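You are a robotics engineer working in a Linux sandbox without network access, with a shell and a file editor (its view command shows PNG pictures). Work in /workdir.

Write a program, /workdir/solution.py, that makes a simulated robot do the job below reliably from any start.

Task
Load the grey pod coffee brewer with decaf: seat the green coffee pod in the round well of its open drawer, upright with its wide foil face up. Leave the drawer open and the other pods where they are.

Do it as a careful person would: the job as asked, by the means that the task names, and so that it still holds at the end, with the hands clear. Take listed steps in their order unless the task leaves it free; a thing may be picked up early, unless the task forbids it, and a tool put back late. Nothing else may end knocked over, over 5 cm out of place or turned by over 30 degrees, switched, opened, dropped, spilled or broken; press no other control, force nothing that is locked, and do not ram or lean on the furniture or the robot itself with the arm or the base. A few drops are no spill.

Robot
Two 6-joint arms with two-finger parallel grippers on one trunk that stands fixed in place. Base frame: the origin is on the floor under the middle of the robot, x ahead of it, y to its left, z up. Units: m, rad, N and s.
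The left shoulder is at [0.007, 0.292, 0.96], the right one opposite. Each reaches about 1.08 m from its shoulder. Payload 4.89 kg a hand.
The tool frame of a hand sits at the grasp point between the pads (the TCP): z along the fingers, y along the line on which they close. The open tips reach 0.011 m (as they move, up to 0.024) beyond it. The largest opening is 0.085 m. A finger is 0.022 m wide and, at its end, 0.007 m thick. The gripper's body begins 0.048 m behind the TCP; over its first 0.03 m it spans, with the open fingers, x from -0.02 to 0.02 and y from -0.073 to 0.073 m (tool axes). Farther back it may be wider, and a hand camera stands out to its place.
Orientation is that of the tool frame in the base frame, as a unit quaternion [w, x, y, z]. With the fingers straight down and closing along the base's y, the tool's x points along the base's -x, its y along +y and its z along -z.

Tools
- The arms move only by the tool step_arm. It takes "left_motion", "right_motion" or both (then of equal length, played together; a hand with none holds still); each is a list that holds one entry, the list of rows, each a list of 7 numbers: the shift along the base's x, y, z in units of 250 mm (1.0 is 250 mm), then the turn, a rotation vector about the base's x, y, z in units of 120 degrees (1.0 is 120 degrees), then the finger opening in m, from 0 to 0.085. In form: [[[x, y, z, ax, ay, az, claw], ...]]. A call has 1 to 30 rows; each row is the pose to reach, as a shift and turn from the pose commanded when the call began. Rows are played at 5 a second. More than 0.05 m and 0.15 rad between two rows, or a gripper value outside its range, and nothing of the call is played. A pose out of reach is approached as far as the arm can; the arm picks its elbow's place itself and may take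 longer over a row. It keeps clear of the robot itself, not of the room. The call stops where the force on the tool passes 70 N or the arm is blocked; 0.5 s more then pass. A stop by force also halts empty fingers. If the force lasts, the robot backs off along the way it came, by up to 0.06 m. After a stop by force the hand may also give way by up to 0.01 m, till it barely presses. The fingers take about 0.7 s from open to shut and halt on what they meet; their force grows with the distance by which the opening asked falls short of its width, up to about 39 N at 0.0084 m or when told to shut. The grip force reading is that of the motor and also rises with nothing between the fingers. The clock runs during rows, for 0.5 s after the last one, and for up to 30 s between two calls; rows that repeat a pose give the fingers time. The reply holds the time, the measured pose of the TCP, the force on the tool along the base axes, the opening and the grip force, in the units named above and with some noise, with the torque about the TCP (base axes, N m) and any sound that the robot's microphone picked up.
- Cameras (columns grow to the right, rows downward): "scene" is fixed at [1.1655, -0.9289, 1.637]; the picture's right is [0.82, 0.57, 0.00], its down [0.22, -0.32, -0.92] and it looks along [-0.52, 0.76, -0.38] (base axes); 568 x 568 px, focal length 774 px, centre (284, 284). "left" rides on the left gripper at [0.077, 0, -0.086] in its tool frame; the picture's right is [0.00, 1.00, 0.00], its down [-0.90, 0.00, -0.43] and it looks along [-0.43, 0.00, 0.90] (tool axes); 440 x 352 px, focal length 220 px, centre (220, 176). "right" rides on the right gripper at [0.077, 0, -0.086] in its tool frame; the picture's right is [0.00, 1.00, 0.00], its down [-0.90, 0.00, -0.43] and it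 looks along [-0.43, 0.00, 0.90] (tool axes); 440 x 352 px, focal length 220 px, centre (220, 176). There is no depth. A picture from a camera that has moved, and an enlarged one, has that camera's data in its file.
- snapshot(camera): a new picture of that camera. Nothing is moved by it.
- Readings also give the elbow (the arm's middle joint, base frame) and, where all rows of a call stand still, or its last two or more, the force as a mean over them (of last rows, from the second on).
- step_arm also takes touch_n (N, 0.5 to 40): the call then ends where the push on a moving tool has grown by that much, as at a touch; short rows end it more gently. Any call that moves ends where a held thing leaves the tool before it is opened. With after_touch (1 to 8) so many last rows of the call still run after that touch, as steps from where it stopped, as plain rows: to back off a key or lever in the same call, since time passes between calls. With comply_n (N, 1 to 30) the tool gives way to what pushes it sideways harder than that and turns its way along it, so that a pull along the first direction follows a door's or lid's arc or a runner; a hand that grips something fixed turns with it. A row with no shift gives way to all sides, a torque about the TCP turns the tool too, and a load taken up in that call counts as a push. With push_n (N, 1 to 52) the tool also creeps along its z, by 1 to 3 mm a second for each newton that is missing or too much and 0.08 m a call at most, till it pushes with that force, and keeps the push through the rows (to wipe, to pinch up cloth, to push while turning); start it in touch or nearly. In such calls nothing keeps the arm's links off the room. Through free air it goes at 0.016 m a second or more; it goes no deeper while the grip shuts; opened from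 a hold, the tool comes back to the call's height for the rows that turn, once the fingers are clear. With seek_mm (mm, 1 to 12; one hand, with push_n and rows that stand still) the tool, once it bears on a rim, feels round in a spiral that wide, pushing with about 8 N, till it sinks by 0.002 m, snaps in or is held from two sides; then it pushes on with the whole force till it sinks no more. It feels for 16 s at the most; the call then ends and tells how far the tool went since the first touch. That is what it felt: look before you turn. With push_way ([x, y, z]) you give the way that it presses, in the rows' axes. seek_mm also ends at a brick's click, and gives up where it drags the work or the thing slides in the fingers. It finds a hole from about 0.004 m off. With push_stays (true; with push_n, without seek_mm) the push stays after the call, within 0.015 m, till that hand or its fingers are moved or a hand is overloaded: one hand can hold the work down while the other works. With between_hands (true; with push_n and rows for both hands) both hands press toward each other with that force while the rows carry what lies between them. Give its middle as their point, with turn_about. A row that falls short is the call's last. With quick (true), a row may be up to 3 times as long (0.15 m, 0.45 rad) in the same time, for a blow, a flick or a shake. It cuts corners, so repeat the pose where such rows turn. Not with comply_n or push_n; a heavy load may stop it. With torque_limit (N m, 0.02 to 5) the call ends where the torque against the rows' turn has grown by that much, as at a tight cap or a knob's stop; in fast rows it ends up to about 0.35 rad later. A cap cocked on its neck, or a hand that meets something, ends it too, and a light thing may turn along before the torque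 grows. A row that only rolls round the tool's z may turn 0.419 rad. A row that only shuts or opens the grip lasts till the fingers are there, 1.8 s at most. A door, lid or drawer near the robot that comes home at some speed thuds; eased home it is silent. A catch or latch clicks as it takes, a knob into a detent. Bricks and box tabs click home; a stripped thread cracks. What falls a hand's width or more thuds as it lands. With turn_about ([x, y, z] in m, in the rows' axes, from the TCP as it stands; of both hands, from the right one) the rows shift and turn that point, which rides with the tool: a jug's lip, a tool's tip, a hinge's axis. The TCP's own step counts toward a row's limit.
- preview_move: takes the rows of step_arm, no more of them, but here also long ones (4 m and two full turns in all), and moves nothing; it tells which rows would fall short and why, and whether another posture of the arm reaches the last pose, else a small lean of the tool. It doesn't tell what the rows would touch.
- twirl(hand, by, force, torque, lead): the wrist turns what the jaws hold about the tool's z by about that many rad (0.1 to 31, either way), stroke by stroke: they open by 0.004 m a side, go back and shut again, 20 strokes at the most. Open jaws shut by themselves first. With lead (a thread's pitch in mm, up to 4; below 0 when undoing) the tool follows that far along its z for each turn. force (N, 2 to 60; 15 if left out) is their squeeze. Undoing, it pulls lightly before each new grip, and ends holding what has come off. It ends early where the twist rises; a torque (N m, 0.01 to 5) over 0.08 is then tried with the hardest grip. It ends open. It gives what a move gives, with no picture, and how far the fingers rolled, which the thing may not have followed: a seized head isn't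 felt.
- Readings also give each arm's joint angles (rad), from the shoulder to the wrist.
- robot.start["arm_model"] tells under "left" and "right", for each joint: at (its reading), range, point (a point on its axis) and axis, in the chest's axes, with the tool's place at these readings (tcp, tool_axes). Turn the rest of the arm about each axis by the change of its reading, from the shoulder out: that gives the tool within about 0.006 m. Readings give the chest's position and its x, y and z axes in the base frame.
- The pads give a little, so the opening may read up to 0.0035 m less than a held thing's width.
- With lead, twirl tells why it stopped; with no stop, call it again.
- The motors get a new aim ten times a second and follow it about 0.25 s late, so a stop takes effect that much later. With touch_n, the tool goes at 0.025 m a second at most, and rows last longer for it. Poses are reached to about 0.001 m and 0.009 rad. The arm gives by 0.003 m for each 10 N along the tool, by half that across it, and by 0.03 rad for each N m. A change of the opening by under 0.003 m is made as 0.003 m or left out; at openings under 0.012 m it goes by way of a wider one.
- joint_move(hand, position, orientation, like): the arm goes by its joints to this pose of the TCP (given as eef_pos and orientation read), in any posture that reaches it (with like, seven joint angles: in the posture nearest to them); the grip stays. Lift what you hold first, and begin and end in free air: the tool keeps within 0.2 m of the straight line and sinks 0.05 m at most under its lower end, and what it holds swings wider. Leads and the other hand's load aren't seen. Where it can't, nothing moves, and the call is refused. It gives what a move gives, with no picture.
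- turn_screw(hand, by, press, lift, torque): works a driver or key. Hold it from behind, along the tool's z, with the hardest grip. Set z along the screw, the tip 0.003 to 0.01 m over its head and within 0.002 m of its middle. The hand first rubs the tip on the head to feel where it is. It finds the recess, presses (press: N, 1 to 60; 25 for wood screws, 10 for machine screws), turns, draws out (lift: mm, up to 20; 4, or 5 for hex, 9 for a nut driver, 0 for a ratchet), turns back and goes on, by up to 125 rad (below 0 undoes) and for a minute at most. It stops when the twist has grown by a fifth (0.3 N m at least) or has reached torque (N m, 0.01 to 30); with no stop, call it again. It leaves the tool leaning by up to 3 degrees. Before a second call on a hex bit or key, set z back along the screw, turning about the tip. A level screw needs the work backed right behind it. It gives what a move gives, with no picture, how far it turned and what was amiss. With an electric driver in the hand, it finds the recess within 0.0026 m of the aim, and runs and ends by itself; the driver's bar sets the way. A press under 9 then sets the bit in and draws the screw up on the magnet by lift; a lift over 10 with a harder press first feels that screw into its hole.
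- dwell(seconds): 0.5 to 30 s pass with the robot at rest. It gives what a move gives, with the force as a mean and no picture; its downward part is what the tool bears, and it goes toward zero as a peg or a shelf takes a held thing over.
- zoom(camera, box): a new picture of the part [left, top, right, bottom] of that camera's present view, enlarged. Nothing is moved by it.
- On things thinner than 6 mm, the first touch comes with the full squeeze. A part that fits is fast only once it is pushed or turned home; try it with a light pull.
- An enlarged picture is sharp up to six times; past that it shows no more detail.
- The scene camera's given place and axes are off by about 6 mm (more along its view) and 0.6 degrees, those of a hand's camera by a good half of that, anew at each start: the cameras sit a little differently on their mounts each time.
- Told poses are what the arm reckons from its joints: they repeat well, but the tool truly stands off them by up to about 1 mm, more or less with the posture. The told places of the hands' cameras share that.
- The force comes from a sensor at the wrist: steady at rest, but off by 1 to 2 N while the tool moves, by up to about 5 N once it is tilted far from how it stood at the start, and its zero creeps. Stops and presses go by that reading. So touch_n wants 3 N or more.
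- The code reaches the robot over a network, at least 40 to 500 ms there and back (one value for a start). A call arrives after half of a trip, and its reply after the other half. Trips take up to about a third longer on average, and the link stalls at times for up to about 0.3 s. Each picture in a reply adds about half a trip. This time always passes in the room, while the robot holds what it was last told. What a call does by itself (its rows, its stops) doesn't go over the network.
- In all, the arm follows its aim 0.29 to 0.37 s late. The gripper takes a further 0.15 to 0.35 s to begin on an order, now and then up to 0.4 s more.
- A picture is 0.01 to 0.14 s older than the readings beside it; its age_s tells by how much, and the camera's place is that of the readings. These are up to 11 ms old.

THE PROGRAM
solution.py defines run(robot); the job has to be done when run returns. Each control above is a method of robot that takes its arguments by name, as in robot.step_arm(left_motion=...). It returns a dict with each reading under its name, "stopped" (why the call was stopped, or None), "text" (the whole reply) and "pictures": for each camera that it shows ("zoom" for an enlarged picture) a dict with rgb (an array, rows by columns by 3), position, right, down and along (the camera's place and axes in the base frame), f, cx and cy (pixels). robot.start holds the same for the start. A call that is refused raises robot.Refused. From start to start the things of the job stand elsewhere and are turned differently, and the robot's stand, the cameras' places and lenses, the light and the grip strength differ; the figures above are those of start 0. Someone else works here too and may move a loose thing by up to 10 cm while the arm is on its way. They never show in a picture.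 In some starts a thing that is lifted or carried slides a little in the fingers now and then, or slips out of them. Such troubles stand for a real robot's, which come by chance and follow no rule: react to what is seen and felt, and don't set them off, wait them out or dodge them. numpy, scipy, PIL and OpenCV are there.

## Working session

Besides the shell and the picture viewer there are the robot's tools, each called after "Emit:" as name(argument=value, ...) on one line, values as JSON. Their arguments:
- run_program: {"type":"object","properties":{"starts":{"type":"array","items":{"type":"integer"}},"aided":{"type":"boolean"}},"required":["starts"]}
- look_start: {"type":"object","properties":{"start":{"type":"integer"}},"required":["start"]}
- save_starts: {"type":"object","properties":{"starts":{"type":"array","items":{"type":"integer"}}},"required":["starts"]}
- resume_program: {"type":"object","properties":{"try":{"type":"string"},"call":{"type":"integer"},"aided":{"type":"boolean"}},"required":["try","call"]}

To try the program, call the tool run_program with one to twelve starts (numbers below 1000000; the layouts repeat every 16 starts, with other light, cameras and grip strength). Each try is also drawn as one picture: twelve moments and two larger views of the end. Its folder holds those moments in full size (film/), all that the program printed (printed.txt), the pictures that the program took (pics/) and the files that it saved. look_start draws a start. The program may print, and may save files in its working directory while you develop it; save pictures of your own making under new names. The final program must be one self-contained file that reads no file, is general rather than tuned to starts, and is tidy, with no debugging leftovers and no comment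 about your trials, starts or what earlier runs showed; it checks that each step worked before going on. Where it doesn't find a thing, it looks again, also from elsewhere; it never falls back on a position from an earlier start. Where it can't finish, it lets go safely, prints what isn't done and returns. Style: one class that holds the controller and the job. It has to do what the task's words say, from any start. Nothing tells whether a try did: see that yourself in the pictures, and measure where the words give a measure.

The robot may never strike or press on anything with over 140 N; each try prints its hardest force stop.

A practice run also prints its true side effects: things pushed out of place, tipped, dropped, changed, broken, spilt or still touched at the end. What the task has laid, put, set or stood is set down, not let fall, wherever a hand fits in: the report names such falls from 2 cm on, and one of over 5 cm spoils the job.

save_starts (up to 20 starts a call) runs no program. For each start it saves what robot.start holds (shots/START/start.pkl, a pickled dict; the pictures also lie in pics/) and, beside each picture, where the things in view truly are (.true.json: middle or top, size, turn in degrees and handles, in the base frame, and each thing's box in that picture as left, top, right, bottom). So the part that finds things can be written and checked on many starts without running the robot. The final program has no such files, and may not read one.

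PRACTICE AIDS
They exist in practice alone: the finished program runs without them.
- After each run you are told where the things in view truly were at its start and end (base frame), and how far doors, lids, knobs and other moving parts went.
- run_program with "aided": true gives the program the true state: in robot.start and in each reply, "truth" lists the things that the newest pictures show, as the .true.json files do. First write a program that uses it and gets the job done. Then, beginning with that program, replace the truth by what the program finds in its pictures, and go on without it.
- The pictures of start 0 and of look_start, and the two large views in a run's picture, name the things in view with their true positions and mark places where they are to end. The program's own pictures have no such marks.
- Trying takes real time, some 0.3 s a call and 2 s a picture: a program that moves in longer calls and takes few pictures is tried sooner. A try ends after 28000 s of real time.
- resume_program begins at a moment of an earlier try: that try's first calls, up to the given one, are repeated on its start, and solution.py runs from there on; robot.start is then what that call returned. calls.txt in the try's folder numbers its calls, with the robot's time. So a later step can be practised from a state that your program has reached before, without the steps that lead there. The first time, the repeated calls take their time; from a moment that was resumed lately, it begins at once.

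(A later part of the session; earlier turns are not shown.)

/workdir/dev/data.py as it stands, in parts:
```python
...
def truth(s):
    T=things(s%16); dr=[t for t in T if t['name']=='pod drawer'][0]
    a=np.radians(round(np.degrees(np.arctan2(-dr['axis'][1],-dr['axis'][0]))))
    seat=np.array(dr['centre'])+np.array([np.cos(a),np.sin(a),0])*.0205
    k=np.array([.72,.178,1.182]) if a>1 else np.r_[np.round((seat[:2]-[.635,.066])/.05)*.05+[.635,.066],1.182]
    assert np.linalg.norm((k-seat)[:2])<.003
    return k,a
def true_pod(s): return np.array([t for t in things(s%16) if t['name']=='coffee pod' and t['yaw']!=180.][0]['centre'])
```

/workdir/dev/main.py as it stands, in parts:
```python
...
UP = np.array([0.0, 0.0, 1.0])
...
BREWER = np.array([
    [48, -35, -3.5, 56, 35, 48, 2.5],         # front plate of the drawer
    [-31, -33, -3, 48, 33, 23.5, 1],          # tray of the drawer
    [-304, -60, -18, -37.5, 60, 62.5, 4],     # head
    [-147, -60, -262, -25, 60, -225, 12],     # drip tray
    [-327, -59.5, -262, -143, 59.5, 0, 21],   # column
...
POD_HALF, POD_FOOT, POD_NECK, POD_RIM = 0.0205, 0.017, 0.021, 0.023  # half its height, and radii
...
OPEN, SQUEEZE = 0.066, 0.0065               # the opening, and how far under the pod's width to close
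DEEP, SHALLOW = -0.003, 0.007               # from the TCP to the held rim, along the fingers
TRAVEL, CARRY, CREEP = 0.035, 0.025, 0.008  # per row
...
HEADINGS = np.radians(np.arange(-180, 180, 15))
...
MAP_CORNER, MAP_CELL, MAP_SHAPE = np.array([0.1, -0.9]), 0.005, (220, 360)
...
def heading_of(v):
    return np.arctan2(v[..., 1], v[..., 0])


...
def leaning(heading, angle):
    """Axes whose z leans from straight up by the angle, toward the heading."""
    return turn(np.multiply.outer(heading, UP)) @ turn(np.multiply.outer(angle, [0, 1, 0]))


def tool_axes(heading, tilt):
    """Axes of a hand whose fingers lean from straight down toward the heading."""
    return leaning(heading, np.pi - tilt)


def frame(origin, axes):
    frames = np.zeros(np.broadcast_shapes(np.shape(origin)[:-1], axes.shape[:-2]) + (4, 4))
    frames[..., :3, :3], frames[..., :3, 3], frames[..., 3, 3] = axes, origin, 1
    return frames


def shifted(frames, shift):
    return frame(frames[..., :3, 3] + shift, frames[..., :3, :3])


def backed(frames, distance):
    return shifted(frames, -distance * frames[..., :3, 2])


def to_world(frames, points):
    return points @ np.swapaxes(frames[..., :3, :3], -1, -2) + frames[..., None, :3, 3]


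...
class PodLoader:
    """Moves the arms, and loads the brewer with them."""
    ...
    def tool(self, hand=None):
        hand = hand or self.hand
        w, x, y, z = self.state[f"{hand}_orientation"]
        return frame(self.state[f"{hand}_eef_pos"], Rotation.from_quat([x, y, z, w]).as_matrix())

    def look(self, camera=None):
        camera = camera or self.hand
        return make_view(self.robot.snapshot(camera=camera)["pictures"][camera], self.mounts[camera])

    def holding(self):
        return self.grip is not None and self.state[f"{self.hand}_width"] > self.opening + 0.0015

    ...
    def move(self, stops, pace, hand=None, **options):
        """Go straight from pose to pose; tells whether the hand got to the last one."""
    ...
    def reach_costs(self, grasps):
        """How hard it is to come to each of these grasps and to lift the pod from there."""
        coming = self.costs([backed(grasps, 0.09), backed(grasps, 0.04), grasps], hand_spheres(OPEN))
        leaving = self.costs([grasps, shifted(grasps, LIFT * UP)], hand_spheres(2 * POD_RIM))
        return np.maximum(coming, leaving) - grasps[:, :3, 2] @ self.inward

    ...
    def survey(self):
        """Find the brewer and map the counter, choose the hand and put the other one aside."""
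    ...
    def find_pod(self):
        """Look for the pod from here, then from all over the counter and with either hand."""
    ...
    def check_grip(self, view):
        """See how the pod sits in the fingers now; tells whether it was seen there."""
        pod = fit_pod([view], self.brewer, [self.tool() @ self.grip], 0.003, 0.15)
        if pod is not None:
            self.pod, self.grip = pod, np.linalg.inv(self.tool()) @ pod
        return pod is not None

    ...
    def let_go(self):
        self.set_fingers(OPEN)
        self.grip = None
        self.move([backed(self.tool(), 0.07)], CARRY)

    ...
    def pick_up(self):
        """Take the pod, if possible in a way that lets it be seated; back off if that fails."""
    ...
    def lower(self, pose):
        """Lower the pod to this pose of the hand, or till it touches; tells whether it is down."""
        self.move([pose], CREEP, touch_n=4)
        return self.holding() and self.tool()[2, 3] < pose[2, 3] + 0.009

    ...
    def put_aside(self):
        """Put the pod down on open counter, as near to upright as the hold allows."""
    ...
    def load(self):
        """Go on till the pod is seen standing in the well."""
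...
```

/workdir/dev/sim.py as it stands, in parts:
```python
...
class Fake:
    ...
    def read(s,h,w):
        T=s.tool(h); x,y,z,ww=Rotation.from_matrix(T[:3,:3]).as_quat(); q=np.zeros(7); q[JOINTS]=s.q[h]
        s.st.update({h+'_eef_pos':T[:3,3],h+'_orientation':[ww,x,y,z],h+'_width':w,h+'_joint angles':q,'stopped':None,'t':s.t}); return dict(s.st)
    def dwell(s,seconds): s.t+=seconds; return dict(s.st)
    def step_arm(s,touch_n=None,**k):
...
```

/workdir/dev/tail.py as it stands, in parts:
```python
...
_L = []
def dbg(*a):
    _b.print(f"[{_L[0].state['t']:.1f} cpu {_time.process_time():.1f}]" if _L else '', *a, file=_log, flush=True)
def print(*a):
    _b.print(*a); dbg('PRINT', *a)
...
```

```bash
cd /workdir; cat dev/slide.py | head -30; cat > solution.py <<'E'
import numpy as np
def tr(r): return [(t['centre'], t['tilt']) for t in r.get('truth', []) if t['name'] == 'coffee pod' and t['yaw'] != 180.0]
def run(robot):
    def mv(d, n=1):
        return robot.step_arm(right_motion=[[[*(np.array(d) * (k + 1) / n / 0.25), 0, 0, 0, 0.0385] for k in range(n)]])
    mv([0, 0.144, 0], 6); r = mv([0, 0, 0.23], 8)
    for k in range(30):
        r = mv([0, 0, 0.003])
        p = robot.snapshot(camera='right')
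        if k % 5 == 0 or r['stopped'] or r['right_width'] < 0.044: print(r['t'], r['right_eef_pos'], r['right_width'], r['right_grip_force'], tr(p), r['stopped'])
        if r['stopped'] or r['right_width'] < 0.04: break
    for k in range(4):
        print(tr(robot.snapshot(camera='scene')))
E
```

```text
import sys,glob,re,numpy as np
for d in sorted(glob.glob('/workdir/runs/'+sys.argv[1])):
    tcp=None; out=[]; held=False
    for l in open(d+'/log.txt'):
        m=re.search(r'^\[([\d.]+).*step . +\d+ \[([^\]]*)\].* w ([\d.]+) g ([\d.]+)',l)
        if m:
            tcp=np.array(m.group(2).split(),float); w=float(m.group(3)); h=w<.05
            if h and not held: out.append('\n  ')
            held=h
            if held: out.append('LOST' if 'left the tool' in l else f'{w*1e3:.1f}')
        m=re.search(r'fit_pod 1.*TRUE \[([^\]]*)\] tilt (\d+)',l)
        if m and held: p=np.array(m.group(1).split(','),float)-tcp; out.append(f'({np.hypot(*p[:2])*1e3:.0f},{p[2]*1e3:.0f},{m.group(2)}°)')
    print(d.split('/')[-1],*out)
```

Emit:
resume_program(try="025_start66", call=26, aided=true)

```text
start 66: the program ran to its end; ended at 41 s after 8 calls; force stops 0; side effects: none; picture: runs/028_start66/film.png
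truly, at the start (base frame, m): coffee pod middle [0.474, -0.077, 0.94], turned 60.0 degrees; pod drawer middle [0.616, 0.158, 1.194], slid to 0.085 (shut 0.0, open 0.085); wine glass middle [0.725, -0.07, 1.373], turned 180.0 degrees; wine glass middle [0.722, 0.15, 1.373], turned 180.0 degrees; wine glass middle [0.715, 0.04, 1.373], turned 180.0 degrees; large cup button middle [0.674, 0.253, 1.203], slid to -0.0 (shut 0.0, open 0.004); small cup button middle [0.706, 0.267, 1.203], slid to -0.0 (shut 0.0, open 0.004); stoneware mug middle [0.76, 0.096, 1.546], turned -30.0 degrees; coffee pod middle [0.33, -0.2, 0.94], turned 180.0 degrees
truly, at the end (base frame, m): coffee pod middle [0.438, -0.127, 0.94], turned -88.0 degrees; pod seat top [0.635, 0.166, 1.182], turned -66.0 degrees; pod drawer middle [0.616, 0.158, 1.194], slid to 0.085 (shut 0.0, open 0.085); wine glass middle [0.715, 0.04, 1.373], turned 180.0 degrees; wine glass middle [0.725, -0.07, 1.373], turned 180.0 degrees; wine glass middle [0.722, 0.15, 1.373], turned 180.0 degrees; large cup button middle [0.674, 0.253, 1.203], slid to -0.0 (shut 0.0, open 0.004); small cup button middle [0.706, 0.267, 1.203], slid to -0.0 (shut 0.0, open 0.004); wine glass middle [0.82, 0.15, 1.373], turned 180.0 degrees; coffee pod middle [0.33, -0.2, 0.94], turned 180.0 degrees; stoneware mug middle [0.76, 0.096, 1.546], turned -30.0 degrees; tent card middle [0.735, -0.185, 0.968], turned -118.0 degrees; coffee pod middle [0.43, -0.3, 0.94], turned 180.0 degrees
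truly, parts that move: pod drawer slides from 0 (shut) to 85 (open) mm: 85 at the start, 85 to 85 on the way, 85 at the end; large cup button slides from 0 (shut) to 4 (open) mm: -0 at the start, -0 to -0 on the way, -0 at the end; small cup button slides from 0 (shut) to 4 (open) mm: -0 at the start, -0 to -0 on the way, -0 at the end; coffee drawer slides from 0 (shut) to 420 (open) mm: 0 at the start, 0 to 0 on the way, 0 at the end
40.0 [0.4752, 0.0142, 1.2576] 0.0384 0.0 [([0.438, -0.127, 0.94], 82)] None
[([0.438, -0.127, 0.94], 82)]
[([0.438, -0.127, 0.94], 82)]
[([0.438, -0.127, 0.94], 82)]
[([0.438, -0.127, 0.94], 82)]
```

```bash
cd /workdir; cat > solution.py <<'E'
import numpy as np
def tr(r): return [(t['centre'], t['tilt'], t['yaw']) for t in r.get('truth', []) if t['name'] == 'coffee pod' and t['yaw'] != 180.0]
def run(robot):
    last = None; after = 0
    for k in range(220):
        now = tr(robot.snapshot(camera='right'))
        if now != last: print(k, now)
        last = now
        after += not now or now[0][0][2] < 0.98
        if after > 8: break
    r = robot.dwell(seconds=0.5); print(r['t'], r['right_width'], r['right_grip_force'])
E
```

```text
(no output)
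```

Emit:
resume_program(try="025_start66", call=26, aided=true)

```text
start 66: the program ran to its end; ended at 84 s after 221 calls; force stops 0; side effects: pod is still touched; picture: runs/029_start66/film.png
truly, at the start (base frame, m): coffee pod middle [0.474, -0.077, 0.94], turned 60.0 degrees; pod drawer middle [0.616, 0.158, 1.194], slid to 0.085 (shut 0.0, open 0.085); wine glass middle [0.725, -0.07, 1.373], turned 180.0 degrees; wine glass middle [0.722, 0.15, 1.373], turned 180.0 degrees; wine glass middle [0.715, 0.04, 1.373], turned 180.0 degrees; large cup button middle [0.674, 0.253, 1.203], slid to -0.0 (shut 0.0, open 0.004); small cup button middle [0.706, 0.267, 1.203], slid to -0.0 (shut 0.0, open 0.004); stoneware mug middle [0.76, 0.096, 1.546], turned -30.0 degrees; coffee pod middle [0.33, -0.2, 0.94], turned 180.0 degrees
truly, at the end (base frame, m): coffee pod middle [0.474, -0.078, 1.006], turned 60.0 degrees; pod seat top [0.635, 0.166, 1.182], turned -66.0 degrees; coffee pod middle [0.33, -0.2, 0.94], turned 180.0 degrees; coffee pod middle [0.43, -0.3, 0.94], turned 180.0 degrees; tent card middle [0.735, -0.185, 0.968], turned -118.0 degrees; pod drawer middle [0.616, 0.158, 1.194], slid to 0.085 (shut 0.0, open 0.085); coffee drawer middle [0.486, 0.102, 0.747], slid to 0.0 (shut 0.0, open 0.42); tip jar middle [0.825, -0.165, 0.99], turned 180.0 degrees; wine glass middle [0.725, -0.07, 1.373], turned 180.0 degrees; wine glass middle [0.715, 0.04, 1.373], turned 180.0 degrees; large cup button middle [0.674, 0.253, 1.203], slid to -0.0 (shut 0.0, open 0.004)
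truly, parts that move: pod drawer slides from 0 (shut) to 85 (open) mm: 85 at the start, 85 to 85 on the way, 85 at the end; large cup button slides from 0 (shut) to 4 (open) mm: -0 at the start, -0 to -0 on the way, -0 at the end; small cup button slides from 0 (shut) to 4 (open) mm: -0 at the start, -0 to -0 on the way, -0 at the end; coffee drawer slides from 0 (shut) to 420 (open) mm: 0 at the start, 0 to 0 on the way, 0 at the end
0 [([0.474, -0.078, 1.006], 0, 60.0)]
83.7 0.0443 15.4
```

```bash
cd /workdir; cat > dev/stress6.py <<'E'

VARIANTS = {'A': (0, DEEP, False, False), 'B': (0, DEEP, True, False), 'C': (0, DEEP, False, True), 'D': (-0.004, 0.008, False, False)}
def run(robot):
    globals()['print'] = lambda *a: dbg('PRINT', *a)
    s = PodLoader(robot); s.survey(); choose = s.choose_hand
    n = int(abs(robot.start['left_eef_pos'][1]) * 1e4); pending = None; names = list(VARIANTS); got = 0
    s.handy_spot = lambda: np.r_[0.52, -0.07, s.counter]
    s.holding = lambda: s.grip is not None and s.state[f"{s.hand}_width"] > s.opening + 0.001
    try:
        for k in range(CYCLES):
            s.find_pod()
            if pending is not None:
                d = s.pod[:2, 3] - pending[1][:2, 3]; h = heading_of(pending[2])
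                dbg('RES', pending[0], 'rest %.0f cm dir %.0f pol %.0f' % (100 * np.hypot(*d), np.degrees((heading_of(d) - h + np.pi) % (2 * np.pi) - np.pi), np.degrees(np.arccos(s.pod[2, 2])))); pending = None
            s.failed = []
            if s.pod[2, 2] < 0.9:
                s.choose_hand = choose; s.pick_up()
                for _ in range(2):
                    if s.holding(): s.put_aside()
                if s.grip is not None: dbg('RES', 'recovery slip')
            else:
                name = names[n % len(names)]; x0, z0, ease, vertical = VARIANTS[name]
                def mine():
                    H = backed(frame(POD_HALF * UP, tool_axes(HEADINGS, np.radians(35))), z0)
                    H = shifted(H, -x0 * H[:, :3, 0]); G = s.pod @ H
                    return H, np.full(len(H), 0.045), s.reach_costs(G) + 2 * abs(heading_of(G[:, :3, 2]) - 0.25)
                s.choose_hand = mine
                sf = s.set_fingers
                def set_fingers(o):
                    sf(o)
                    if ease and o < 0.05 and s.holding(): sf(max(s.state[s.hand + '_width'] - 0.002, 0.0416))
                s.set_fingers = set_fingers; s.pick_up(); s.set_fingers = sf
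                if s.grip is None: continue
                top = s.tool(); way = top[:3, 2].copy(); mid = shifted(top, np.r_[0.53, -0.07, s.counter + 0.105] - top[:3, 3])
                info = f"{name} w{s.state[s.hand + '_width']} g{s.state[s.hand + '_grip_force']:.0f}"
                m = frame(mid[:3, 3], tool_axes(heading_of(way), 0)) if vertical else mid
                t0 = s.state['t']
                for stops in ([m], [shifted(m, [0, y, 0]) for y in (0.06, -0.06, 0.06, -0.06, 0.06, -0.06, 0)], [mid]):
                    if s.holding(): s.move(stops, CARRY)
                if s.holding():
                    s.check_grip(s.look()); s.lower(shifted(mid, -0.075 * UP))
                    if s.holding(): s.let_go(); dbg('RES', info, 'held')
                if s.grip is not None:
                    s.look(); a = _L[1]; s.look('scene')
                    tilt = np.degrees(np.arccos(-s.tool()[2, 2]))
                    pending = (info + ' lean %.0f h %.0f' % (tilt, 100 * (s.tool()[2, 3] - s.counter - 0.04)), s.tool(), way); n += 1
                    dbg('FIRST', s.tool()[:3, 3], a, _L[1])
            if s.grip is not None:
                s.pod = frame([*s.tool()[:2, 3], s.counter], np.eye(3)); s.grip, s.opening = None, OPEN
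                s.state = s.robot.dwell(seconds=1.0)
    except RuntimeError as e:
        dbg('RES', pending and pending[0], 'GONE')
CYCLES = 22
E
cat dev/main.py dev/tail.py dev/stress6.py > solution.py; python3 -c "import ast;ast.parse(open('solution.py').read())"
```

```text
(no output)
```

Emit:
run_program(starts=[27,42,55,65], aided=true)

```text
start 27: the program ran to its end; ended at 187 s after 105 calls; force stops 0; side effects: none; picture: runs/030_start27/film.png
truly, at the start (base frame, m): coffee pod middle [0.371, -0.438, 0.94], turned -122.0 degrees; pod drawer middle [0.616, 0.108, 1.194], slid to 0.085 (shut 0.0, open 0.085); wine glass middle [0.715, -0.01, 1.373], turned 180.0 degrees; wine glass middle [0.722, 0.1, 1.373], turned 180.0 degrees; large cup button middle [0.674, 0.203, 1.203], slid to -0.0 (shut 0.0, open 0.004); wine glass middle [0.725, -0.12, 1.373], turned 180.0 degrees; small cup button middle [0.706, 0.217, 1.203], slid to -0.0 (shut 0.0, open 0.004); stoneware mug middle [0.76, 0.046, 1.546], turned -30.0 degrees; drinking glass middle [0.725, -0.075, 1.56], turned 180.0 degrees; drinking glass middle [0.715, -0.19, 1.56], turned 180.0 degrees; wine glass middle [0.82, 0.1, 1.373], turned 180.0 degrees
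truly, at the end (base frame, m): coffee pod middle [0.292, -0.444, 0.939], turned -88.0 degrees; coffee pod middle [0.45, -0.409, 0.94], turned 180.0 degrees; coffee pod middle [0.55, -0.509, 0.94], turned 180.0 degrees; top cutlery drawer middle [0.486, -0.54, 0.718], slid to 0.0 (shut 0.0, open 0.42); tent card middle [0.735, -0.235, 0.968], turned -118.0 degrees
truly, parts that move: pod drawer slides from 0 (shut) to 85 (open) mm: 85 at the start, 85 to 85 on the way, 85 at the end; large cup button slides from 0 (shut) to 4 (open) mm: -0 at the start, -0 to -0 on the way, -0 at the end; small cup button slides from 0 (shut) to 4 (open) mm: -0 at the start, -0 to -0 on the way, -0 at the end; top cutlery drawer slides from 0 (shut) to 420 (open) mm: 0 at the start, 0 to 0 on the way, 0 at the end

start 42: the program ran to its end; ended at 755 s after 445 calls; force stops 0; side effects: none; picture: runs/030_start42/film.png
truly, at the start (base frame, m): coffee pod middle [0.544, -0.238, 0.94], turned -167.0 degrees; pod seat top [0.635, 0.066, 1.182], turned -66.0 degrees; pod drawer middle [0.616, 0.058, 1.194], slid to 0.085 (shut 0.0, open 0.085); wine glass middle [0.722, 0.05, 1.373], turned 180.0 degrees; large cup button middle [0.674, 0.153, 1.203], slid to -0.0 (shut 0.0, open 0.004); wine glass middle [0.715, -0.06, 1.373], turned 180.0 degrees; wine glass middle [0.725, -0.17, 1.373], turned 180.0 degrees; small cup button middle [0.706, 0.167, 1.203], slid to -0.0 (shut 0.0, open 0.004); stoneware mug middle [0.76, -0.004, 1.546], turned -30.0 degrees; stoneware mug middle [0.763, 0.183, 1.546], turned -80.0 degrees; drinking glass middle [0.715, -0.24, 1.56], turned 180.0 degrees; drinking glass middle [0.725, -0.125, 1.56], turned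 180.0 degrees
truly, at the end (base frame, m): coffee pod middle [0.529, -0.07, 0.94], turned 1.0 degrees; coffee pod middle [0.518, -0.3, 0.94], turned 180.0 degrees; pod drawer middle [0.616, 0.058, 1.194], slid to 0.085 (shut 0.0, open 0.085); coffee drawer middle [0.486, 0.002, 0.747], slid to 0.0 (shut 0.0, open 0.42); tent card middle [0.735, -0.285, 0.968], turned -118.0 degrees; large cup button middle [0.674, 0.153, 1.203], slid to -0.0 (shut 0.0, open 0.004); coffee pod middle [0.618, -0.4, 0.94], turned 180.0 degrees; coin middle [0.808, -0.266, 0.927], turned 180.0 degrees; small cup button middle [0.706, 0.167, 1.203], slid to -0.0 (shut 0.0, open 0.004); tip jar middle [0.825, -0.265, 0.99], turned 180.0 degrees; coin middle [0.833, -0.25, 0.927], turned 180.0 degrees; brewer water tank middle [0.874, 0.047, 1.033], turned -66.0 degrees; wine glass middle [0.715, -0.06, 1.373], turned 180.0 degrees; coin middle [0.834, -0.28, 0.927], turned 180.0 degrees; pod coffee brewer middle [0.819, 0.087, 1.082], turned -66.0 degrees; wine glass middle [0.725, -0.17, 1.373], turned 180.0 degrees
truly, parts that move: pod drawer slides from 0 (shut) to 85 (open) mm: 85 at the start, 85 to 85 on the way, 85 at the end; large cup button slides from 0 (shut) to 4 (open) mm: -0 at the start, -0 to -0 on the way, -0 at the end; small cup button slides from 0 (shut) to 4 (open) mm: -0 at the start, -0 to -0 on the way, -0 at the end; coffee drawer slides from 0 (shut) to 420 (open) mm: 0 at the start, 0 to 0 on the way, 0 at the end

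start 55: the program ran to its end; ended at 625 s after 455 calls; force stops 0; side effects: none; picture: runs/030_start55/film.png
truly, at the start (base frame, m): coffee pod middle [0.303, -0.23, 0.94], turned 128.0 degrees; pod seat top [0.635, 0.116, 1.182], turned -66.0 degrees; pod drawer middle [0.616, 0.108, 1.194], slid to 0.085 (shut 0.0, open 0.085); wine glass middle [0.722, 0.1, 1.373], turned 180.0 degrees; large cup button middle [0.674, 0.203, 1.203], slid to -0.0 (shut 0.0, open 0.004); wine glass middle [0.725, -0.12, 1.373], turned 180.0 degrees; wine glass middle [0.715, -0.01, 1.373], turned 180.0 degrees; small cup button middle [0.706, 0.217, 1.203], slid to -0.0 (shut 0.0, open 0.004); coffee pod middle [0.45, -0.204, 0.94], turned 180.0 degrees
truly, at the end (base frame, m): coffee pod middle [0.525, -0.066, 0.94], turned -148.0 degrees; pod seat top [0.635, 0.116, 1.182], turned -66.0 degrees; coffee pod middle [0.441, -0.177, 0.94], turned -166.0 degrees; coffee pod middle [0.55, -0.304, 0.94], turned 180.0 degrees; tent card middle [0.735, -0.235, 0.968], turned -118.0 degrees; pod drawer middle [0.616, 0.108, 1.194], slid to 0.085 (shut 0.0, open 0.085); tip jar middle [0.825, -0.215, 0.99], turned 180.0 degrees; brewer water tank middle [0.874, 0.097, 1.033], turned -66.0 degrees; large cup button middle [0.674, 0.203, 1.203], slid to -0.0 (shut 0.0, open 0.004); wine glass middle [0.725, -0.12, 1.373], turned 180.0 degrees; wine glass middle [0.715, -0.01, 1.373], turned 180.0 degrees; small cup button middle [0.706, 0.217, 1.203], slid to -0.0 (shut 0.0, open 0.004); pod coffee brewer cord middle [0.937, 0.017, 0.945]; pod coffee brewer plug middle [0.961, -0.07, 1.07], turned -90.0 degrees; pod coffee brewer middle [0.819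, 0.137, 1.082], turned -66.0 degrees
truly, parts that move: pod drawer slides from 0 (shut) to 85 (open) mm: 85 at the start, 85 to 85 on the way, 85 at the end; large cup button slides from 0 (shut) to 4 (open) mm: -0 at the start, -0 to -0 on the way, -0 at the end; small cup button slides from 0 (shut) to 4 (open) mm: -0 at the start, -0 to -0 on the way, -0 at the end; coffee drawer slides from 0 (shut) to 420 (open) mm: 0 at the start, 0 to 0 on the way, 0 at the end; top cutlery drawer slides from 0 (shut) to 420 (open) mm: 0 at the start, 0 to 0 on the way, 0 at the end

start 65: the program ran to its end; ended at 616 s after 434 calls; force stops 0; side effects: pod is still touched; picture: runs/030_start65/film.png
truly, at the start (base frame, m): coffee pod middle [0.47, -0.201, 0.94], turned 60.0 degrees; pod seat top [0.635, 0.066, 1.182], turned -66.0 degrees; pod drawer middle [0.616, 0.058, 1.194], slid to 0.085 (shut 0.0, open 0.085); wine glass middle [0.722, 0.05, 1.373], turned 180.0 degrees; large cup button middle [0.674, 0.153, 1.203], slid to -0.0 (shut 0.0, open 0.004); wine glass middle [0.715, -0.06, 1.373], turned 180.0 degrees; wine glass middle [0.725, -0.17, 1.373], turned 180.0 degrees; small cup button middle [0.706, 0.167, 1.203], slid to -0.0 (shut 0.0, open 0.004); stoneware mug middle [0.76, -0.004, 1.546], turned -30.0 degrees; stoneware mug middle [0.763, 0.183, 1.546], turned -80.0 degrees; drinking glass middle [0.715, -0.24, 1.56], turned 180.0 degrees; drinking glass middle [0.725, -0.125, 1.56], turned 180.0 degrees; wine glass middle [0.82, 0.05, 1.373], turned 180.0 degrees
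truly, at the end (base frame, m): coffee pod middle [0.517, -0.07, 0.946], turned -75.0 degrees; pod seat top [0.635, 0.066, 1.182], turned -66.0 degrees; coffee drawer middle [0.486, 0.002, 0.747], slid to 0.0 (shut 0.0, open 0.42); pod drawer middle [0.616, 0.058, 1.194], slid to 0.085 (shut 0.0, open 0.085); tent card middle [0.735, -0.285, 0.968], turned -118.0 degrees; coin middle [0.808, -0.266, 0.927], turned 180.0 degrees; tip jar middle [0.825, -0.265, 0.99], turned 180.0 degrees; large cup button middle [0.674, 0.153, 1.203], slid to -0.0 (shut 0.0, open 0.004); coin middle [0.834, -0.28, 0.927], turned 180.0 degrees; brewer water tank middle [0.874, 0.047, 1.033], turned -66.0 degrees; small cup button middle [0.706, 0.167, 1.203], slid to -0.0 (shut 0.0, open 0.004); pod coffee brewer middle [0.819, 0.087, 1.082], turned -66.0 degrees; wine glass middle [0.715, -0.06, 1.373], turned 180.0 degrees; pod coffee brewer cord middle [0.937, -0.033, 0.945]; wine glass middle [0.725, -0.17, 1.373], turned 180.0 degrees
truly, parts that move: pod drawer slides from 0 (shut) to 85 (open) mm: 85 at the start, 85 to 85 on the way, 85 at the end; large cup button slides from 0 (shut) to 4 (open) mm: -0 at the start, -0 to -0 on the way, -0 at the end; small cup button slides from 0 (shut) to 4 (open) mm: -0 at the start, -0 to -0 on the way, -0 at the end; coffee drawer slides from 0 (shut) to 420 (open) mm: 0 at the start, 0 to 0 on the way, 0 at the end
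```

```bash
cd /workdir; for d in $(ls -d runs/030_*); do echo $d; grep RES $d/log.txt | cut -d']' -f2- | sed 's/ RES //' | tr '\n' ';'; echo; done
```

```text
runs/030_start27
B w0.0444 g24 held;None GONE;
runs/030_start42
A w0.0389 g0 lean 35 h 6 rest 6 cm dir -51 pol 82;B w0.0432 g0 lean 35 h 6 rest 3 cm dir -53 pol 0;C w0.0444 g20 lean 0 h 7 rest 8 cm dir -52 pol 82;D w0.0432 g16 held;D w0.0432 g17 held;D w0.0432 g17 lean 35 h 7 rest 8 cm dir 133 pol 180;recovery slip;recovery slip;recovery slip;A w0.0444 g21 lean 35 h 7 rest 8 cm dir 149 pol 180;recovery slip;B w0.0432 g3 held;B w0.0429 g3 held;B w0.0429 g2 held;B w0.0429 g3 held;
runs/030_start55
A w0.0432 g18 held;A w0.038 g0 lean 35 h 7 rest 1 cm dir 110 pol 0;B w0.0439 g17 lean 35 h 6 rest 9 cm dir 45 pol 82;recovery slip;recovery slip;C w0.0446 g18 lean 5 h 7 rest 9 cm dir 171 pol 180;recovery slip;D w0.0446 g18 held;D w0.0446 g18 held;D w0.0436 g18 held;D w0.0436 g17 lean 35 h 6 rest 5 cm dir 156 pol 180;recovery slip;recovery slip;A w0.0432 g17 lean 35 h 6 rest 10 cm dir -19 pol 180;recovery slip;B w0.0419 g0 lean 35 h 7 rest 4 cm dir 43 pol 82;
runs/030_start65
C w0.0445 g18 held;C w0.0436 g19 lean 0 h 7 rest 9 cm dir 156 pol 180;recovery slip;D w0.0439 g20 held;D w0.0439 g20 lean 35 h 7 rest 13 cm dir 67 pol 82;A w0.0436 g19 lean 35 h 7 rest 13 cm dir 35 pol 180;B w0.0436 g17 lean 35 h 7 rest 6 cm dir 63 pol 82;recovery slip;C w0.0436 g19 lean 0 h 7 rest 8 cm dir 163 pol 82;recovery slip;recovery slip;
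```

```bash
cd /workdir; cut -c1-190 runs/030_start27/log.txt | sed 's/ q \[.*\]//; s/cpu [0-9.]*//; s/z:(hd/(/; s/xz -*0...//' | sed -n 28,110p | grep -v "^.*step r.*w 0.066" | head -70; grep -h FIRST runs/030_*/log.txt | cut -d']' -f2- | cut -c1-130
```

```text
[50.9 ] measure_pod [ 0.327 -0.487  0.938]
[55.8 ]   fit_pod 2 [ 0.314 -0.486  0.939] ( -0 pol 2)  0.69 pic 18 TRUE [0.312, -0.486, 0.94] tilt 0
[55.8 ] pick_up
[58.2 ]   fit_pod 1 [ 0.314 -0.487  0.94 ] ( -22 pol 2)  0.68 pic 19 TRUE [0.312, -0.486, 0.94] tilt 0
[60.9 ]   fit_pod 1 [ 0.313 -0.486  0.94 ] ( -26 pol 2)  0.7 pic 20 TRUE [0.312, -0.486, 0.94] tilt 0
[63.6 ]   fit_pod 1 [ 0.313 -0.486  0.94 ] ( -46 pol 1)  0.71 pic 21 TRUE [0.312, -0.486, 0.94] tilt 0
[66.1 ]   step r 2 [ 0.312 -0.485  0.958] ( 154 pol 145)  w 0.0444 g 18.7 
[67.8 ]   step r 2 [ 0.312 -0.485  0.959] ( 154 pol 145)  w 0.0444 g 8.8 
[67.8 ]   fit_pod 1 [ 0.314 -0.485  0.939] ( -62 pol 1)  0.74 pic 22 TRUE [0.312, -0.485, 0.941] tilt 0
[69.3 ]   step r 3 [ 0.312 -0.485  1.023] ( 154 pol 145)  w 0.0444 g 24.3 
[70.4 ]   step r 19 [ 0.331 -0.448  1.023] ( 154 pol 145)  w 0.0444 g 24.6 right hand out of reach, approached as far as the arm can: row
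[71.2 ]   step r 25 [ 0.333 -0.445  1.023] ( 153 pol 145)  w 0.0444 g 24.4 right hand out of reach, approached as far as the arm can: row
[72.1 ]   step r 17 [ 0.335 -0.441  1.023] ( 152 pol 145)  w 0.0444 g 24.3 right hand out of reach, approached as far as the arm can: row
[72.1 ]   fit_pod 1 [ 0.336 -0.441  1.004] ( -93 pol 2)  0.69 pic 23 TRUE [0.335, -0.441, 1.005] tilt 1
[73.5 ]   step r 25 [ 0.337 -0.436  1.022] ( 152 pol 145)  w 0.0444 g 24.1 right hand out of reach, approached as far as the arm can: row
[73.5 ] let_go
[76.3 ] RES B w0.0444 g24 held
[76.3 ] find_pod right [0.998 0.061 0.   ] 0.9189131645581373
[76.3 ] measure_pod [ 0.282 -0.433  0.939]
[76.3 ]   no route [ 0.291 -0.438  1.097] ( 153 pol 170) 
[76.3 ]   no route [ 0.288 -0.442  1.097] ( 123 pol 170) 
[76.3 ]   no route [ 0.285 -0.443  1.097] ( 108 pol 170) 
[76.3 ]   no route [ 0.283 -0.443  1.097] ( 93 pol 170) 
[76.3 ]   no route [ 0.292 -0.435  1.097] ( 168 pol 170) 
[76.3 ]   no route [ 0.292 -0.433  1.097] ( -177 pol 170) 
[76.3 ]   no route [ 0.291 -0.43   1.097] ( -162 pol 170) 
[76.3 ]   no route [ 0.29  -0.428  1.097] ( -147 pol 170) 
[76.3 ]   no route [ 0.289 -0.426  1.097] ( -132 pol 170) 
[76.3 ]   no route [ 0.286 -0.424  1.097] ( -117 pol 170) 
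[76.3 ]   no route [ 0.284 -0.424  1.097] ( -102 pol 170) 
[76.3 ]   no route [ 0.281 -0.423  1.097] ( -87 pol 170) 
[76.3 ]   no route [ 0.279 -0.424  1.097] ( -72 pol 170) 
[76.3 ]   no route [ 0.277 -0.425  1.097] ( -57 pol 170) 
[76.3 ]   no route [ 0.275 -0.427  1.097] ( -42 pol 170) 
[76.3 ]   no route [ 0.273 -0.429  1.097] ( -27 pol 170) 
[76.3 ]   no route [ 0.331 -0.443  1.089] ( 168 pol 155) 
[76.3 ]   no route [ 0.332 -0.43   1.089] ( -177 pol 155) 
[76.3 ]   no route [ 0.33  -0.417  1.089] ( -162 pol 155) 
[76.3 ]   no route [ 0.324 -0.406  1.089] ( -147 pol 155) 
[76.3 ] measure_pod [ 0.282 -0.433  0.939]
[76.3 ]   no route [ 0.291 -0.437  1.097] ( 153 pol 170) 
[76.3 ]   no route [ 0.288 -0.441  1.097] ( 123 pol 170) 
[76.3 ]   no route [ 0.285 -0.442  1.097] ( 108 pol 170) 
[76.3 ]   no route [ 0.283 -0.443  1.097] ( 93 pol 170) 
[76.3 ]   no route [ 0.292 -0.435  1.097] ( 168 pol 170) 
[76.3 ]   no route [ 0.292 -0.432  1.097] ( -177 pol 170) 
[76.3 ]   no route [ 0.291 -0.43   1.097] ( -162 pol 170) 
[76.3 ]   no route [ 0.29  -0.427  1.097] ( -147 pol 170) 
[76.3 ]   no route [ 0.289 -0.425  1.097] ( -132 pol 170) 
[76.3 ]   no route [ 0.286 -0.424  1.097] ( -117 pol 170) 
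[76.3 ]   no route [ 0.284 -0.423  1.097] ( -102 pol 170) 
[76.3 ]   no route [ 0.281 -0.423  1.097] ( -87 pol 170) 
[76.3 ]   no route [ 0.279 -0.423  1.097] ( -72 pol 170) 
[76.3 ]   no route [ 0.277 -0.424  1.097] ( -57 pol 170) 
[76.3 ]   no route [ 0.275 -0.426  1.097] ( -42 pol 170) 
[76.3 ]   no route [ 0.273 -0.428  1.097] ( -27 pol 170) 
[76.3 ]   no route [ 0.331 -0.443  1.089] ( 168 pol 155) 
[76.3 ]   no route [ 0.332 -0.43   1.089] ( -177 pol 155) 
[76.3 ]   no route [ 0.33  -0.417  1.089] ( -162 pol 155) 
[76.3 ]   no route [ 0.324 -0.405  1.089] ( -147 pol 155) 
[76.3 ]   no route [ 0.375 -0.5    1.299] ( 123 pol 170) 
[76.3 ]   no route [ 0.358 -0.508  1.299] ( 108 pol 170) 
[76.3 ]   no route [ 0.34  -0.511  1.299] ( 93 pol 170) 
[76.3 ]   no route [ 0.405 -0.455  1.299] ( 168 pol 170) 
[76.3 ]   no route [ 0.415 -0.561  1.271] ( 123 pol 155) 
[76.3 ]   no route [ 0.406 -0.437  1.299] ( -177 pol 170) 
[76.3 ]   no route [ 0.477 -0.47   1.271] ( 168 pol 155) 
[76.3 ]   no route [ 0.402 -0.419  1.299] ( -162 pol 170) 
[76.3 ]   no route [ 0.48  -0.432  1.271] ( -177 pol 155) 
[76.3 ]   no route [ 0.394 -0.402  1.299] ( -147 pol 170) 
 FIRST [ 0.545 -0.237  1.023] pic 12 TRUE [0.602, -0.226, 0.94] tilt 82 pic 13 TRUE [0.602, -0.226, 0.94] tilt 82
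 FIRST [ 0.522 -0.071  1.024] pic 40 TRUE [0.549, -0.09, 0.94] tilt 0 pic 41 TRUE [0.549, -0.09, 0.94] tilt 0
 FIRST [ 0.531 -0.082  1.026] pic 50 TRUE [0.597, -0.132, 0.94] tilt 82 pic 51 TRUE [0.597, -0.128, 0.94] tilt 82
 FIRST [ 0.53  -0.1    1.026] pic 96 TRUE [0.459, -0.059, 0.94] tilt 180 pic 97 TRUE [0.459, -0.059, 0.94] tilt 180
 FIRST [ 0.531 -0.117  1.026] pic 139 TRUE [0.454, -0.097, 0.94] tilt 180 pic 140 TRUE [0.454, -0.097, 0.94] tilt 180
 FIRST [ 0.531 -0.069  1.022] pic 27 TRUE [0.523, -0.06, 0.94] tilt 0 pic 28 TRUE [0.523, -0.06, 0.94] tilt 0
 FIRST [ 0.53  -0.057  1.023] pic 37 TRUE [0.572, 0.029, 0.943] tilt 73 pic 38 TRUE [0.572, 0.029, 0.94] tilt 82
 FIRST [ 0.529 -0.07   1.022] pic 78 TRUE [0.44, -0.086, 0.94] tilt 180 pic 79 TRUE [0.44, -0.086, 0.94] tilt 180
 FIRST [ 0.53  -0.035  1.022] pic 132 TRUE [0.482, -0.031, 0.94] tilt 180 pic 133 TRUE [0.482, -0.031, 0.94] tilt 180
 FIRST [ 0.53  -0.112  1.021] pic 167 TRUE [0.632, -0.109, 0.94] tilt 180 pic 168 TRUE [0.632, -0.109, 0.94] tilt 180
 FIRST [ 0.522 -0.071  1.022] pic 204 TRUE [0.543, -0.032, 0.94] tilt 82 pic 205 TRUE [0.543, -0.032, 0.94] tilt 82
 FIRST [ 0.53  -0.058  1.026] pic 27 TRUE [0.442, -0.049, 0.94] tilt 180 pic 28 TRUE [0.442, -0.049, 0.94] tilt 180
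 FIRST [ 0.529 -0.119  1.026] pic 63 TRUE [0.596, -0.067, 0.94] tilt 82 pic 64 TRUE [0.592, -0.055, 0.94] tilt 82
 FIRST [ 0.53  -0.053  1.025] pic 91 TRUE [0.606, 0.049, 0.94] tilt 180 pic 92 TRUE [0.606, 0.049, 0.94] tilt 180
 FIRST [ 0.53  -0.07   1.025] pic 119 TRUE [0.539, -0.011, 0.94] tilt 82 pic 120 TRUE [0.539, -0.011, 0.94] tilt 82
 FIRST [ 0.53  -0.057  1.025] pic 171 TRUE [0.452, -0.057, 0.94] tilt 82 pic 172 TRUE [0.453, -0.058, 0.94] tilt 82
```

```bash
cd /workdir; cat dev/sim.py
```

```text
"""kinematic offline test of the planner with perfect perception"""
import sys,pickle,copy,time,numpy as np,os
sys.path.insert(0,'/workdir/dev')
import main as M
from main import *
from data import truth,true_pod
class Fake:
    class Refused(Exception): pass
    def __init__(s,lay,pod,verbose=False):
        s.start=pickle.load(open(f'/workdir/shots/{lay}/start.pkl','rb')); s.st=dict(s.start); s.lay=lay
        s.chest=frame(s.start['chest position'],np.array(s.start['chest axes']).T); s.mod=s.start['arm_model']
        s.q={h:np.array(s.mod[h]['at'])[JOINTS] for h in SIDES}; s.pod=pod; s.held=None; s.t=0; s.notes=[]; s.v=verbose; s.ht=0; s.picks=0
        seat,hd=truth(lay); s.brewer=frame(seat,leaning(hd+np.pi,0)); s.minroom=1; s.maxelbow=0; s.minpan=9
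        for h in SIDES: s.read(h,0.085)
    def tool(s,h): return arm_chain(s.mod[h],s.chest,s.q[h])[2]
    def read(s,h,w):
        T=s.tool(h); x,y,z,ww=Rotation.from_matrix(T[:3,:3]).as_quat(); q=np.zeros(7); q[JOINTS]=s.q[h]
        s.st.update({h+'_eef_pos':T[:3,3],h+'_orientation':[ww,x,y,z],h+'_width':w,h+'_joint angles':q,'stopped':None,'t':s.t}); return dict(s.st)
    def dwell(s,seconds): s.t+=seconds; return dict(s.st)
    def step_arm(s,touch_n=None,**k):
        (key,(rows,)),=k.items(); h=key.split('_')[0]; T0=s.tool(h); rows=np.array(rows); op=rows[-1,6]; lo,hi=np.array(s.mod[h]['range'])[JOINTS].T
        if s.held is None and op<0.05: s.held=(h,np.linalg.inv(T0)@s.pod); s.picks+=1
        elif s.held and s.held[0]==h and op>0.05:
            s.held=None; ax=s.pod[:3,2]; l=np.arccos(np.clip(ax[2],-1,1)); l=min((UPRIGHT,LYING,OVERTURNED),key=lambda r:abs(r-l))
            p=frame(s.pod[:3,3],leaning(heading_of(ax),l)); fl=1.182 if p[2,3]>1.1 else .92
            s.pod=shifted(p,(fl-to_world(p,POD_HULL)[:,2].min())*UP)
        for r in rows:
            G=frame(T0[:3,3]+.25*r[:3],turn(r[3:6]*np.radians(120))@T0[:3,:3])
            q=arm_follow(s.mod[h],s.chest,s.q[h],np.array([[G],[G]]))[-1,0]
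            if apart(arm_chain(s.mod[h],s.chest,q)[2],G)[0]>.002 or (q<lo).any() or (q>hi).any(): s.notes.append('unreach'); break
            if abs(q-s.q[h]).max()>.6: s.notes.append('jump')
            s.q[h]=q; s.t+=.2; s.maxelbow=max(s.maxelbow,q[2]); s.minpan=min(s.minpan,q[0])
            sp=hand_spheres(.046 if s.held else op); P=to_world(G,sp[:,:3])
            s.minroom=min(s.minroom,(np.minimum(P[:,2]-.92,brewer_distance(s.brewer,P))-sp[:,3]).min())
            if s.held and s.held[0]==h:
                s.pod=G@s.held[1]; s.ht+=.2
                if touch_n and to_world(s.pod,POD_HULL)[:,2].min()<.92: break
        s.t+=1; s.ht+=bool(s.held)
        if s.v: print('   ',h[0],len(rows),s.tool(h)[:3,3].round(3),np.degrees([heading_of(s.tool(h)[:3,2]),np.arccos(-s.tool(h)[2,2])]).round(),s.q[h].round(1),'HELD' if s.held else '',round(s.minroom*1e3))
        return s.read(h,.044 if s.held and s.held[0]==h else op)
def trial(lay,pod,verbose=False,hand=None):
    R=Fake(lay,pod,verbose); free,lines=pickle.load(open(f'/workdir/dev/map{lay}.pkl','rb'))
    def sees(v):
        c=R.pod[:3,3]; line=c+np.linspace(.1,1,40)[:,None]*(v['eye']-c)
        return in_frame(v,project(v,c)) and (c[2]>1.1 or brewer_distance(R.brewer,line).min()>0)
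    class L(PodLoader):
        def look(s,camera=None):
            camera=camera or s.hand
            if camera=='scene': return make_view({**R.start['pictures']['scene'],'rgb':np.zeros((568,568,3))[:8,:8]},np.zeros(3))|dict(size=np.array([568,568]))
            T=R.tool(camera); A=T[:3,:3]@unit(np.array([[0,1,0],[-.9,0,-.43],[-.43,0,.9]])).T
            return dict(eye=to_world(T,CAMERA)[0],axes=A,f=220,middle=np.array([220,176]),size=np.array([440,300]))
        def glimpse(s,views): return R.pod[:3,3] if any(sees(v) for v in views) else None
        def route_to(s,g):
            r=super().route_to(g)
            if r is None: R.notes.append('nr')
            return r
        def change_hands(s): R.notes.append('ch') if R.t>12 else 0; super().change_hands()
        def put_aside(s): super().put_aside(); R.notes.append('put%d'%np.degrees(np.arccos(np.clip(R.pod[2,2],-1,1))).round())
    M.mount_error=lambda *a:np.zeros(3); M.find_brewer=lambda v:(.6,R.brewer); M.map_counter=lambda *a:(free,lines)
    M.fit_pod=lambda v,*a:R.pod.copy() if all(sees(x) for x in v) else None; M.fit_outline=lambda v,o,p,*a:(.6,p)
    M.print=lambda t:R.notes.append('OK' if 'foil up' in t else t); M.PodLoader=L
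    c=time.process_time(); M.run(R); M.PodLoader=L.__mro__[1]
    return R,time.process_time()-c
def rest(xy,hd,l):
    p=frame([*xy,0],leaning(hd,l)); return shifted(p,(.92-to_world(p,POD_HULL)[:,2].min())*UP)
def short(n):
    out=[]
    for x in n:
        if out and out[-1][0]==x: out[-1][1]+=1
        else: out.append([x,1])
    return ' '.join(x[:22]+(f'*{k}' if k>1 else '') for x,k in out)[:150]
if __name__=='__main__':
    mode,n,seed=sys.argv[1],int(sys.argv[2]),int(sys.argv[3]); rng=np.random.default_rng(seed); ok=0; T=[]
    lays=[l for l in range(16) if os.path.exists(f'/workdir/dev/map{l}.pkl')]
    for i in range(n):
        lay=int(rng.choice(lays)); free,_=pickle.load(open(f'/workdir/dev/map{lay}.pkl','rb')); seat,hd=truth(lay)
        while True:
            a=rng.uniform(0,7); d=np.array([np.cos(a),np.sin(a)])
            xy=true_pod(lay)[:2]+d*rng.uniform(0,.1) if mode=='moved' else seat[:2]-.15*np.array([np.cos(hd),np.sin(hd)])+d*.35*rng.uniform()**.7
            c=((xy-MAP_CORNER)/MAP_CELL).astype(int)
            if c.min()>0 and free[c[0],c[1]]>.025 and brewer_distance(frame(seat,leaning(hd+np.pi,0)),np.r_[xy,.94])>.025: break
        l=UPRIGHT if mode=='moved' else rng.choice([UPRIGHT,LYING,LYING,OVERTURNED]); h=rng.uniform(-3.14,3.14)
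        R,cpu=trial(lay,rest(xy,h,l)); good='OK' in R.notes; ok+=good; T.append((R.t,cpu,R.ht))
        if not good or R.picks>{UPRIGHT:1,LYING:2,OVERTURNED:3}[l] or set(R.notes)&{'unreach','jump','ch'} or R.minroom<0:
            print(lay,xy.round(3),round(h,2),int(np.degrees(l)),f't{R.t:.0f} room{R.minroom*1e3:.0f} elb{R.maxelbow:.1f} pan{R.minpan:.1f}',short(R.notes),flush=True)
    print(ok,'/',n,'t,cpu,held',np.mean(T,0).round(1))
```

```bash
cd /workdir; python3 - <<'E'
import sys,pickle,numpy as np,cv2
sys.path.insert(0,'dev')
from main import *
from data import truth,true_pod
ims=[]
for lay in (0,1,2,9,11,14):
    free,lines=pickle.load(open(f'dev/map{lay}.pkl','rb')); seat,hd=truth(lay); B=frame(seat,leaning(hd+np.pi,0))
    im=cv2.cvtColor(np.clip((free>0)*60+free*900,0,255).astype(np.uint8),cv2.COLOR_GRAY2BGR); im=cv2.resize(im,None,fx=2,fy=2,interpolation=0)
    px=lambda p:tuple(int(v) for v in ((p[:2]-MAP_CORNER)/MAP_CELL*2)[::-1])
    for b in BREWER:
        P=to_world(B,np.array([[b[0],b[1],0],[b[3],b[1],0],[b[3],b[4],0],[b[0],b[4],0]])); cv2.polylines(im,[np.array([px(p) for p in P])],True,(255,128,0))
    cv2.circle(im,px(to_world(B,np.array([.15,0,0]))[0]),5,(0,0,255),-1); cv2.circle(im,px(to_world(B,np.array([.05,.12,0]))[0]),5,(0,255,255),-1); cv2.circle(im,px(true_pod(lay)),8,(0,255,0),-1)
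    ims.append(im[:400,100:][::-1,::-1])
cv2.imwrite('/tmp/maps.png',np.vstack([np.hstack(ims[i:i+2]) for i in (0,2,4)]))
E
```

```text
(no output)
```

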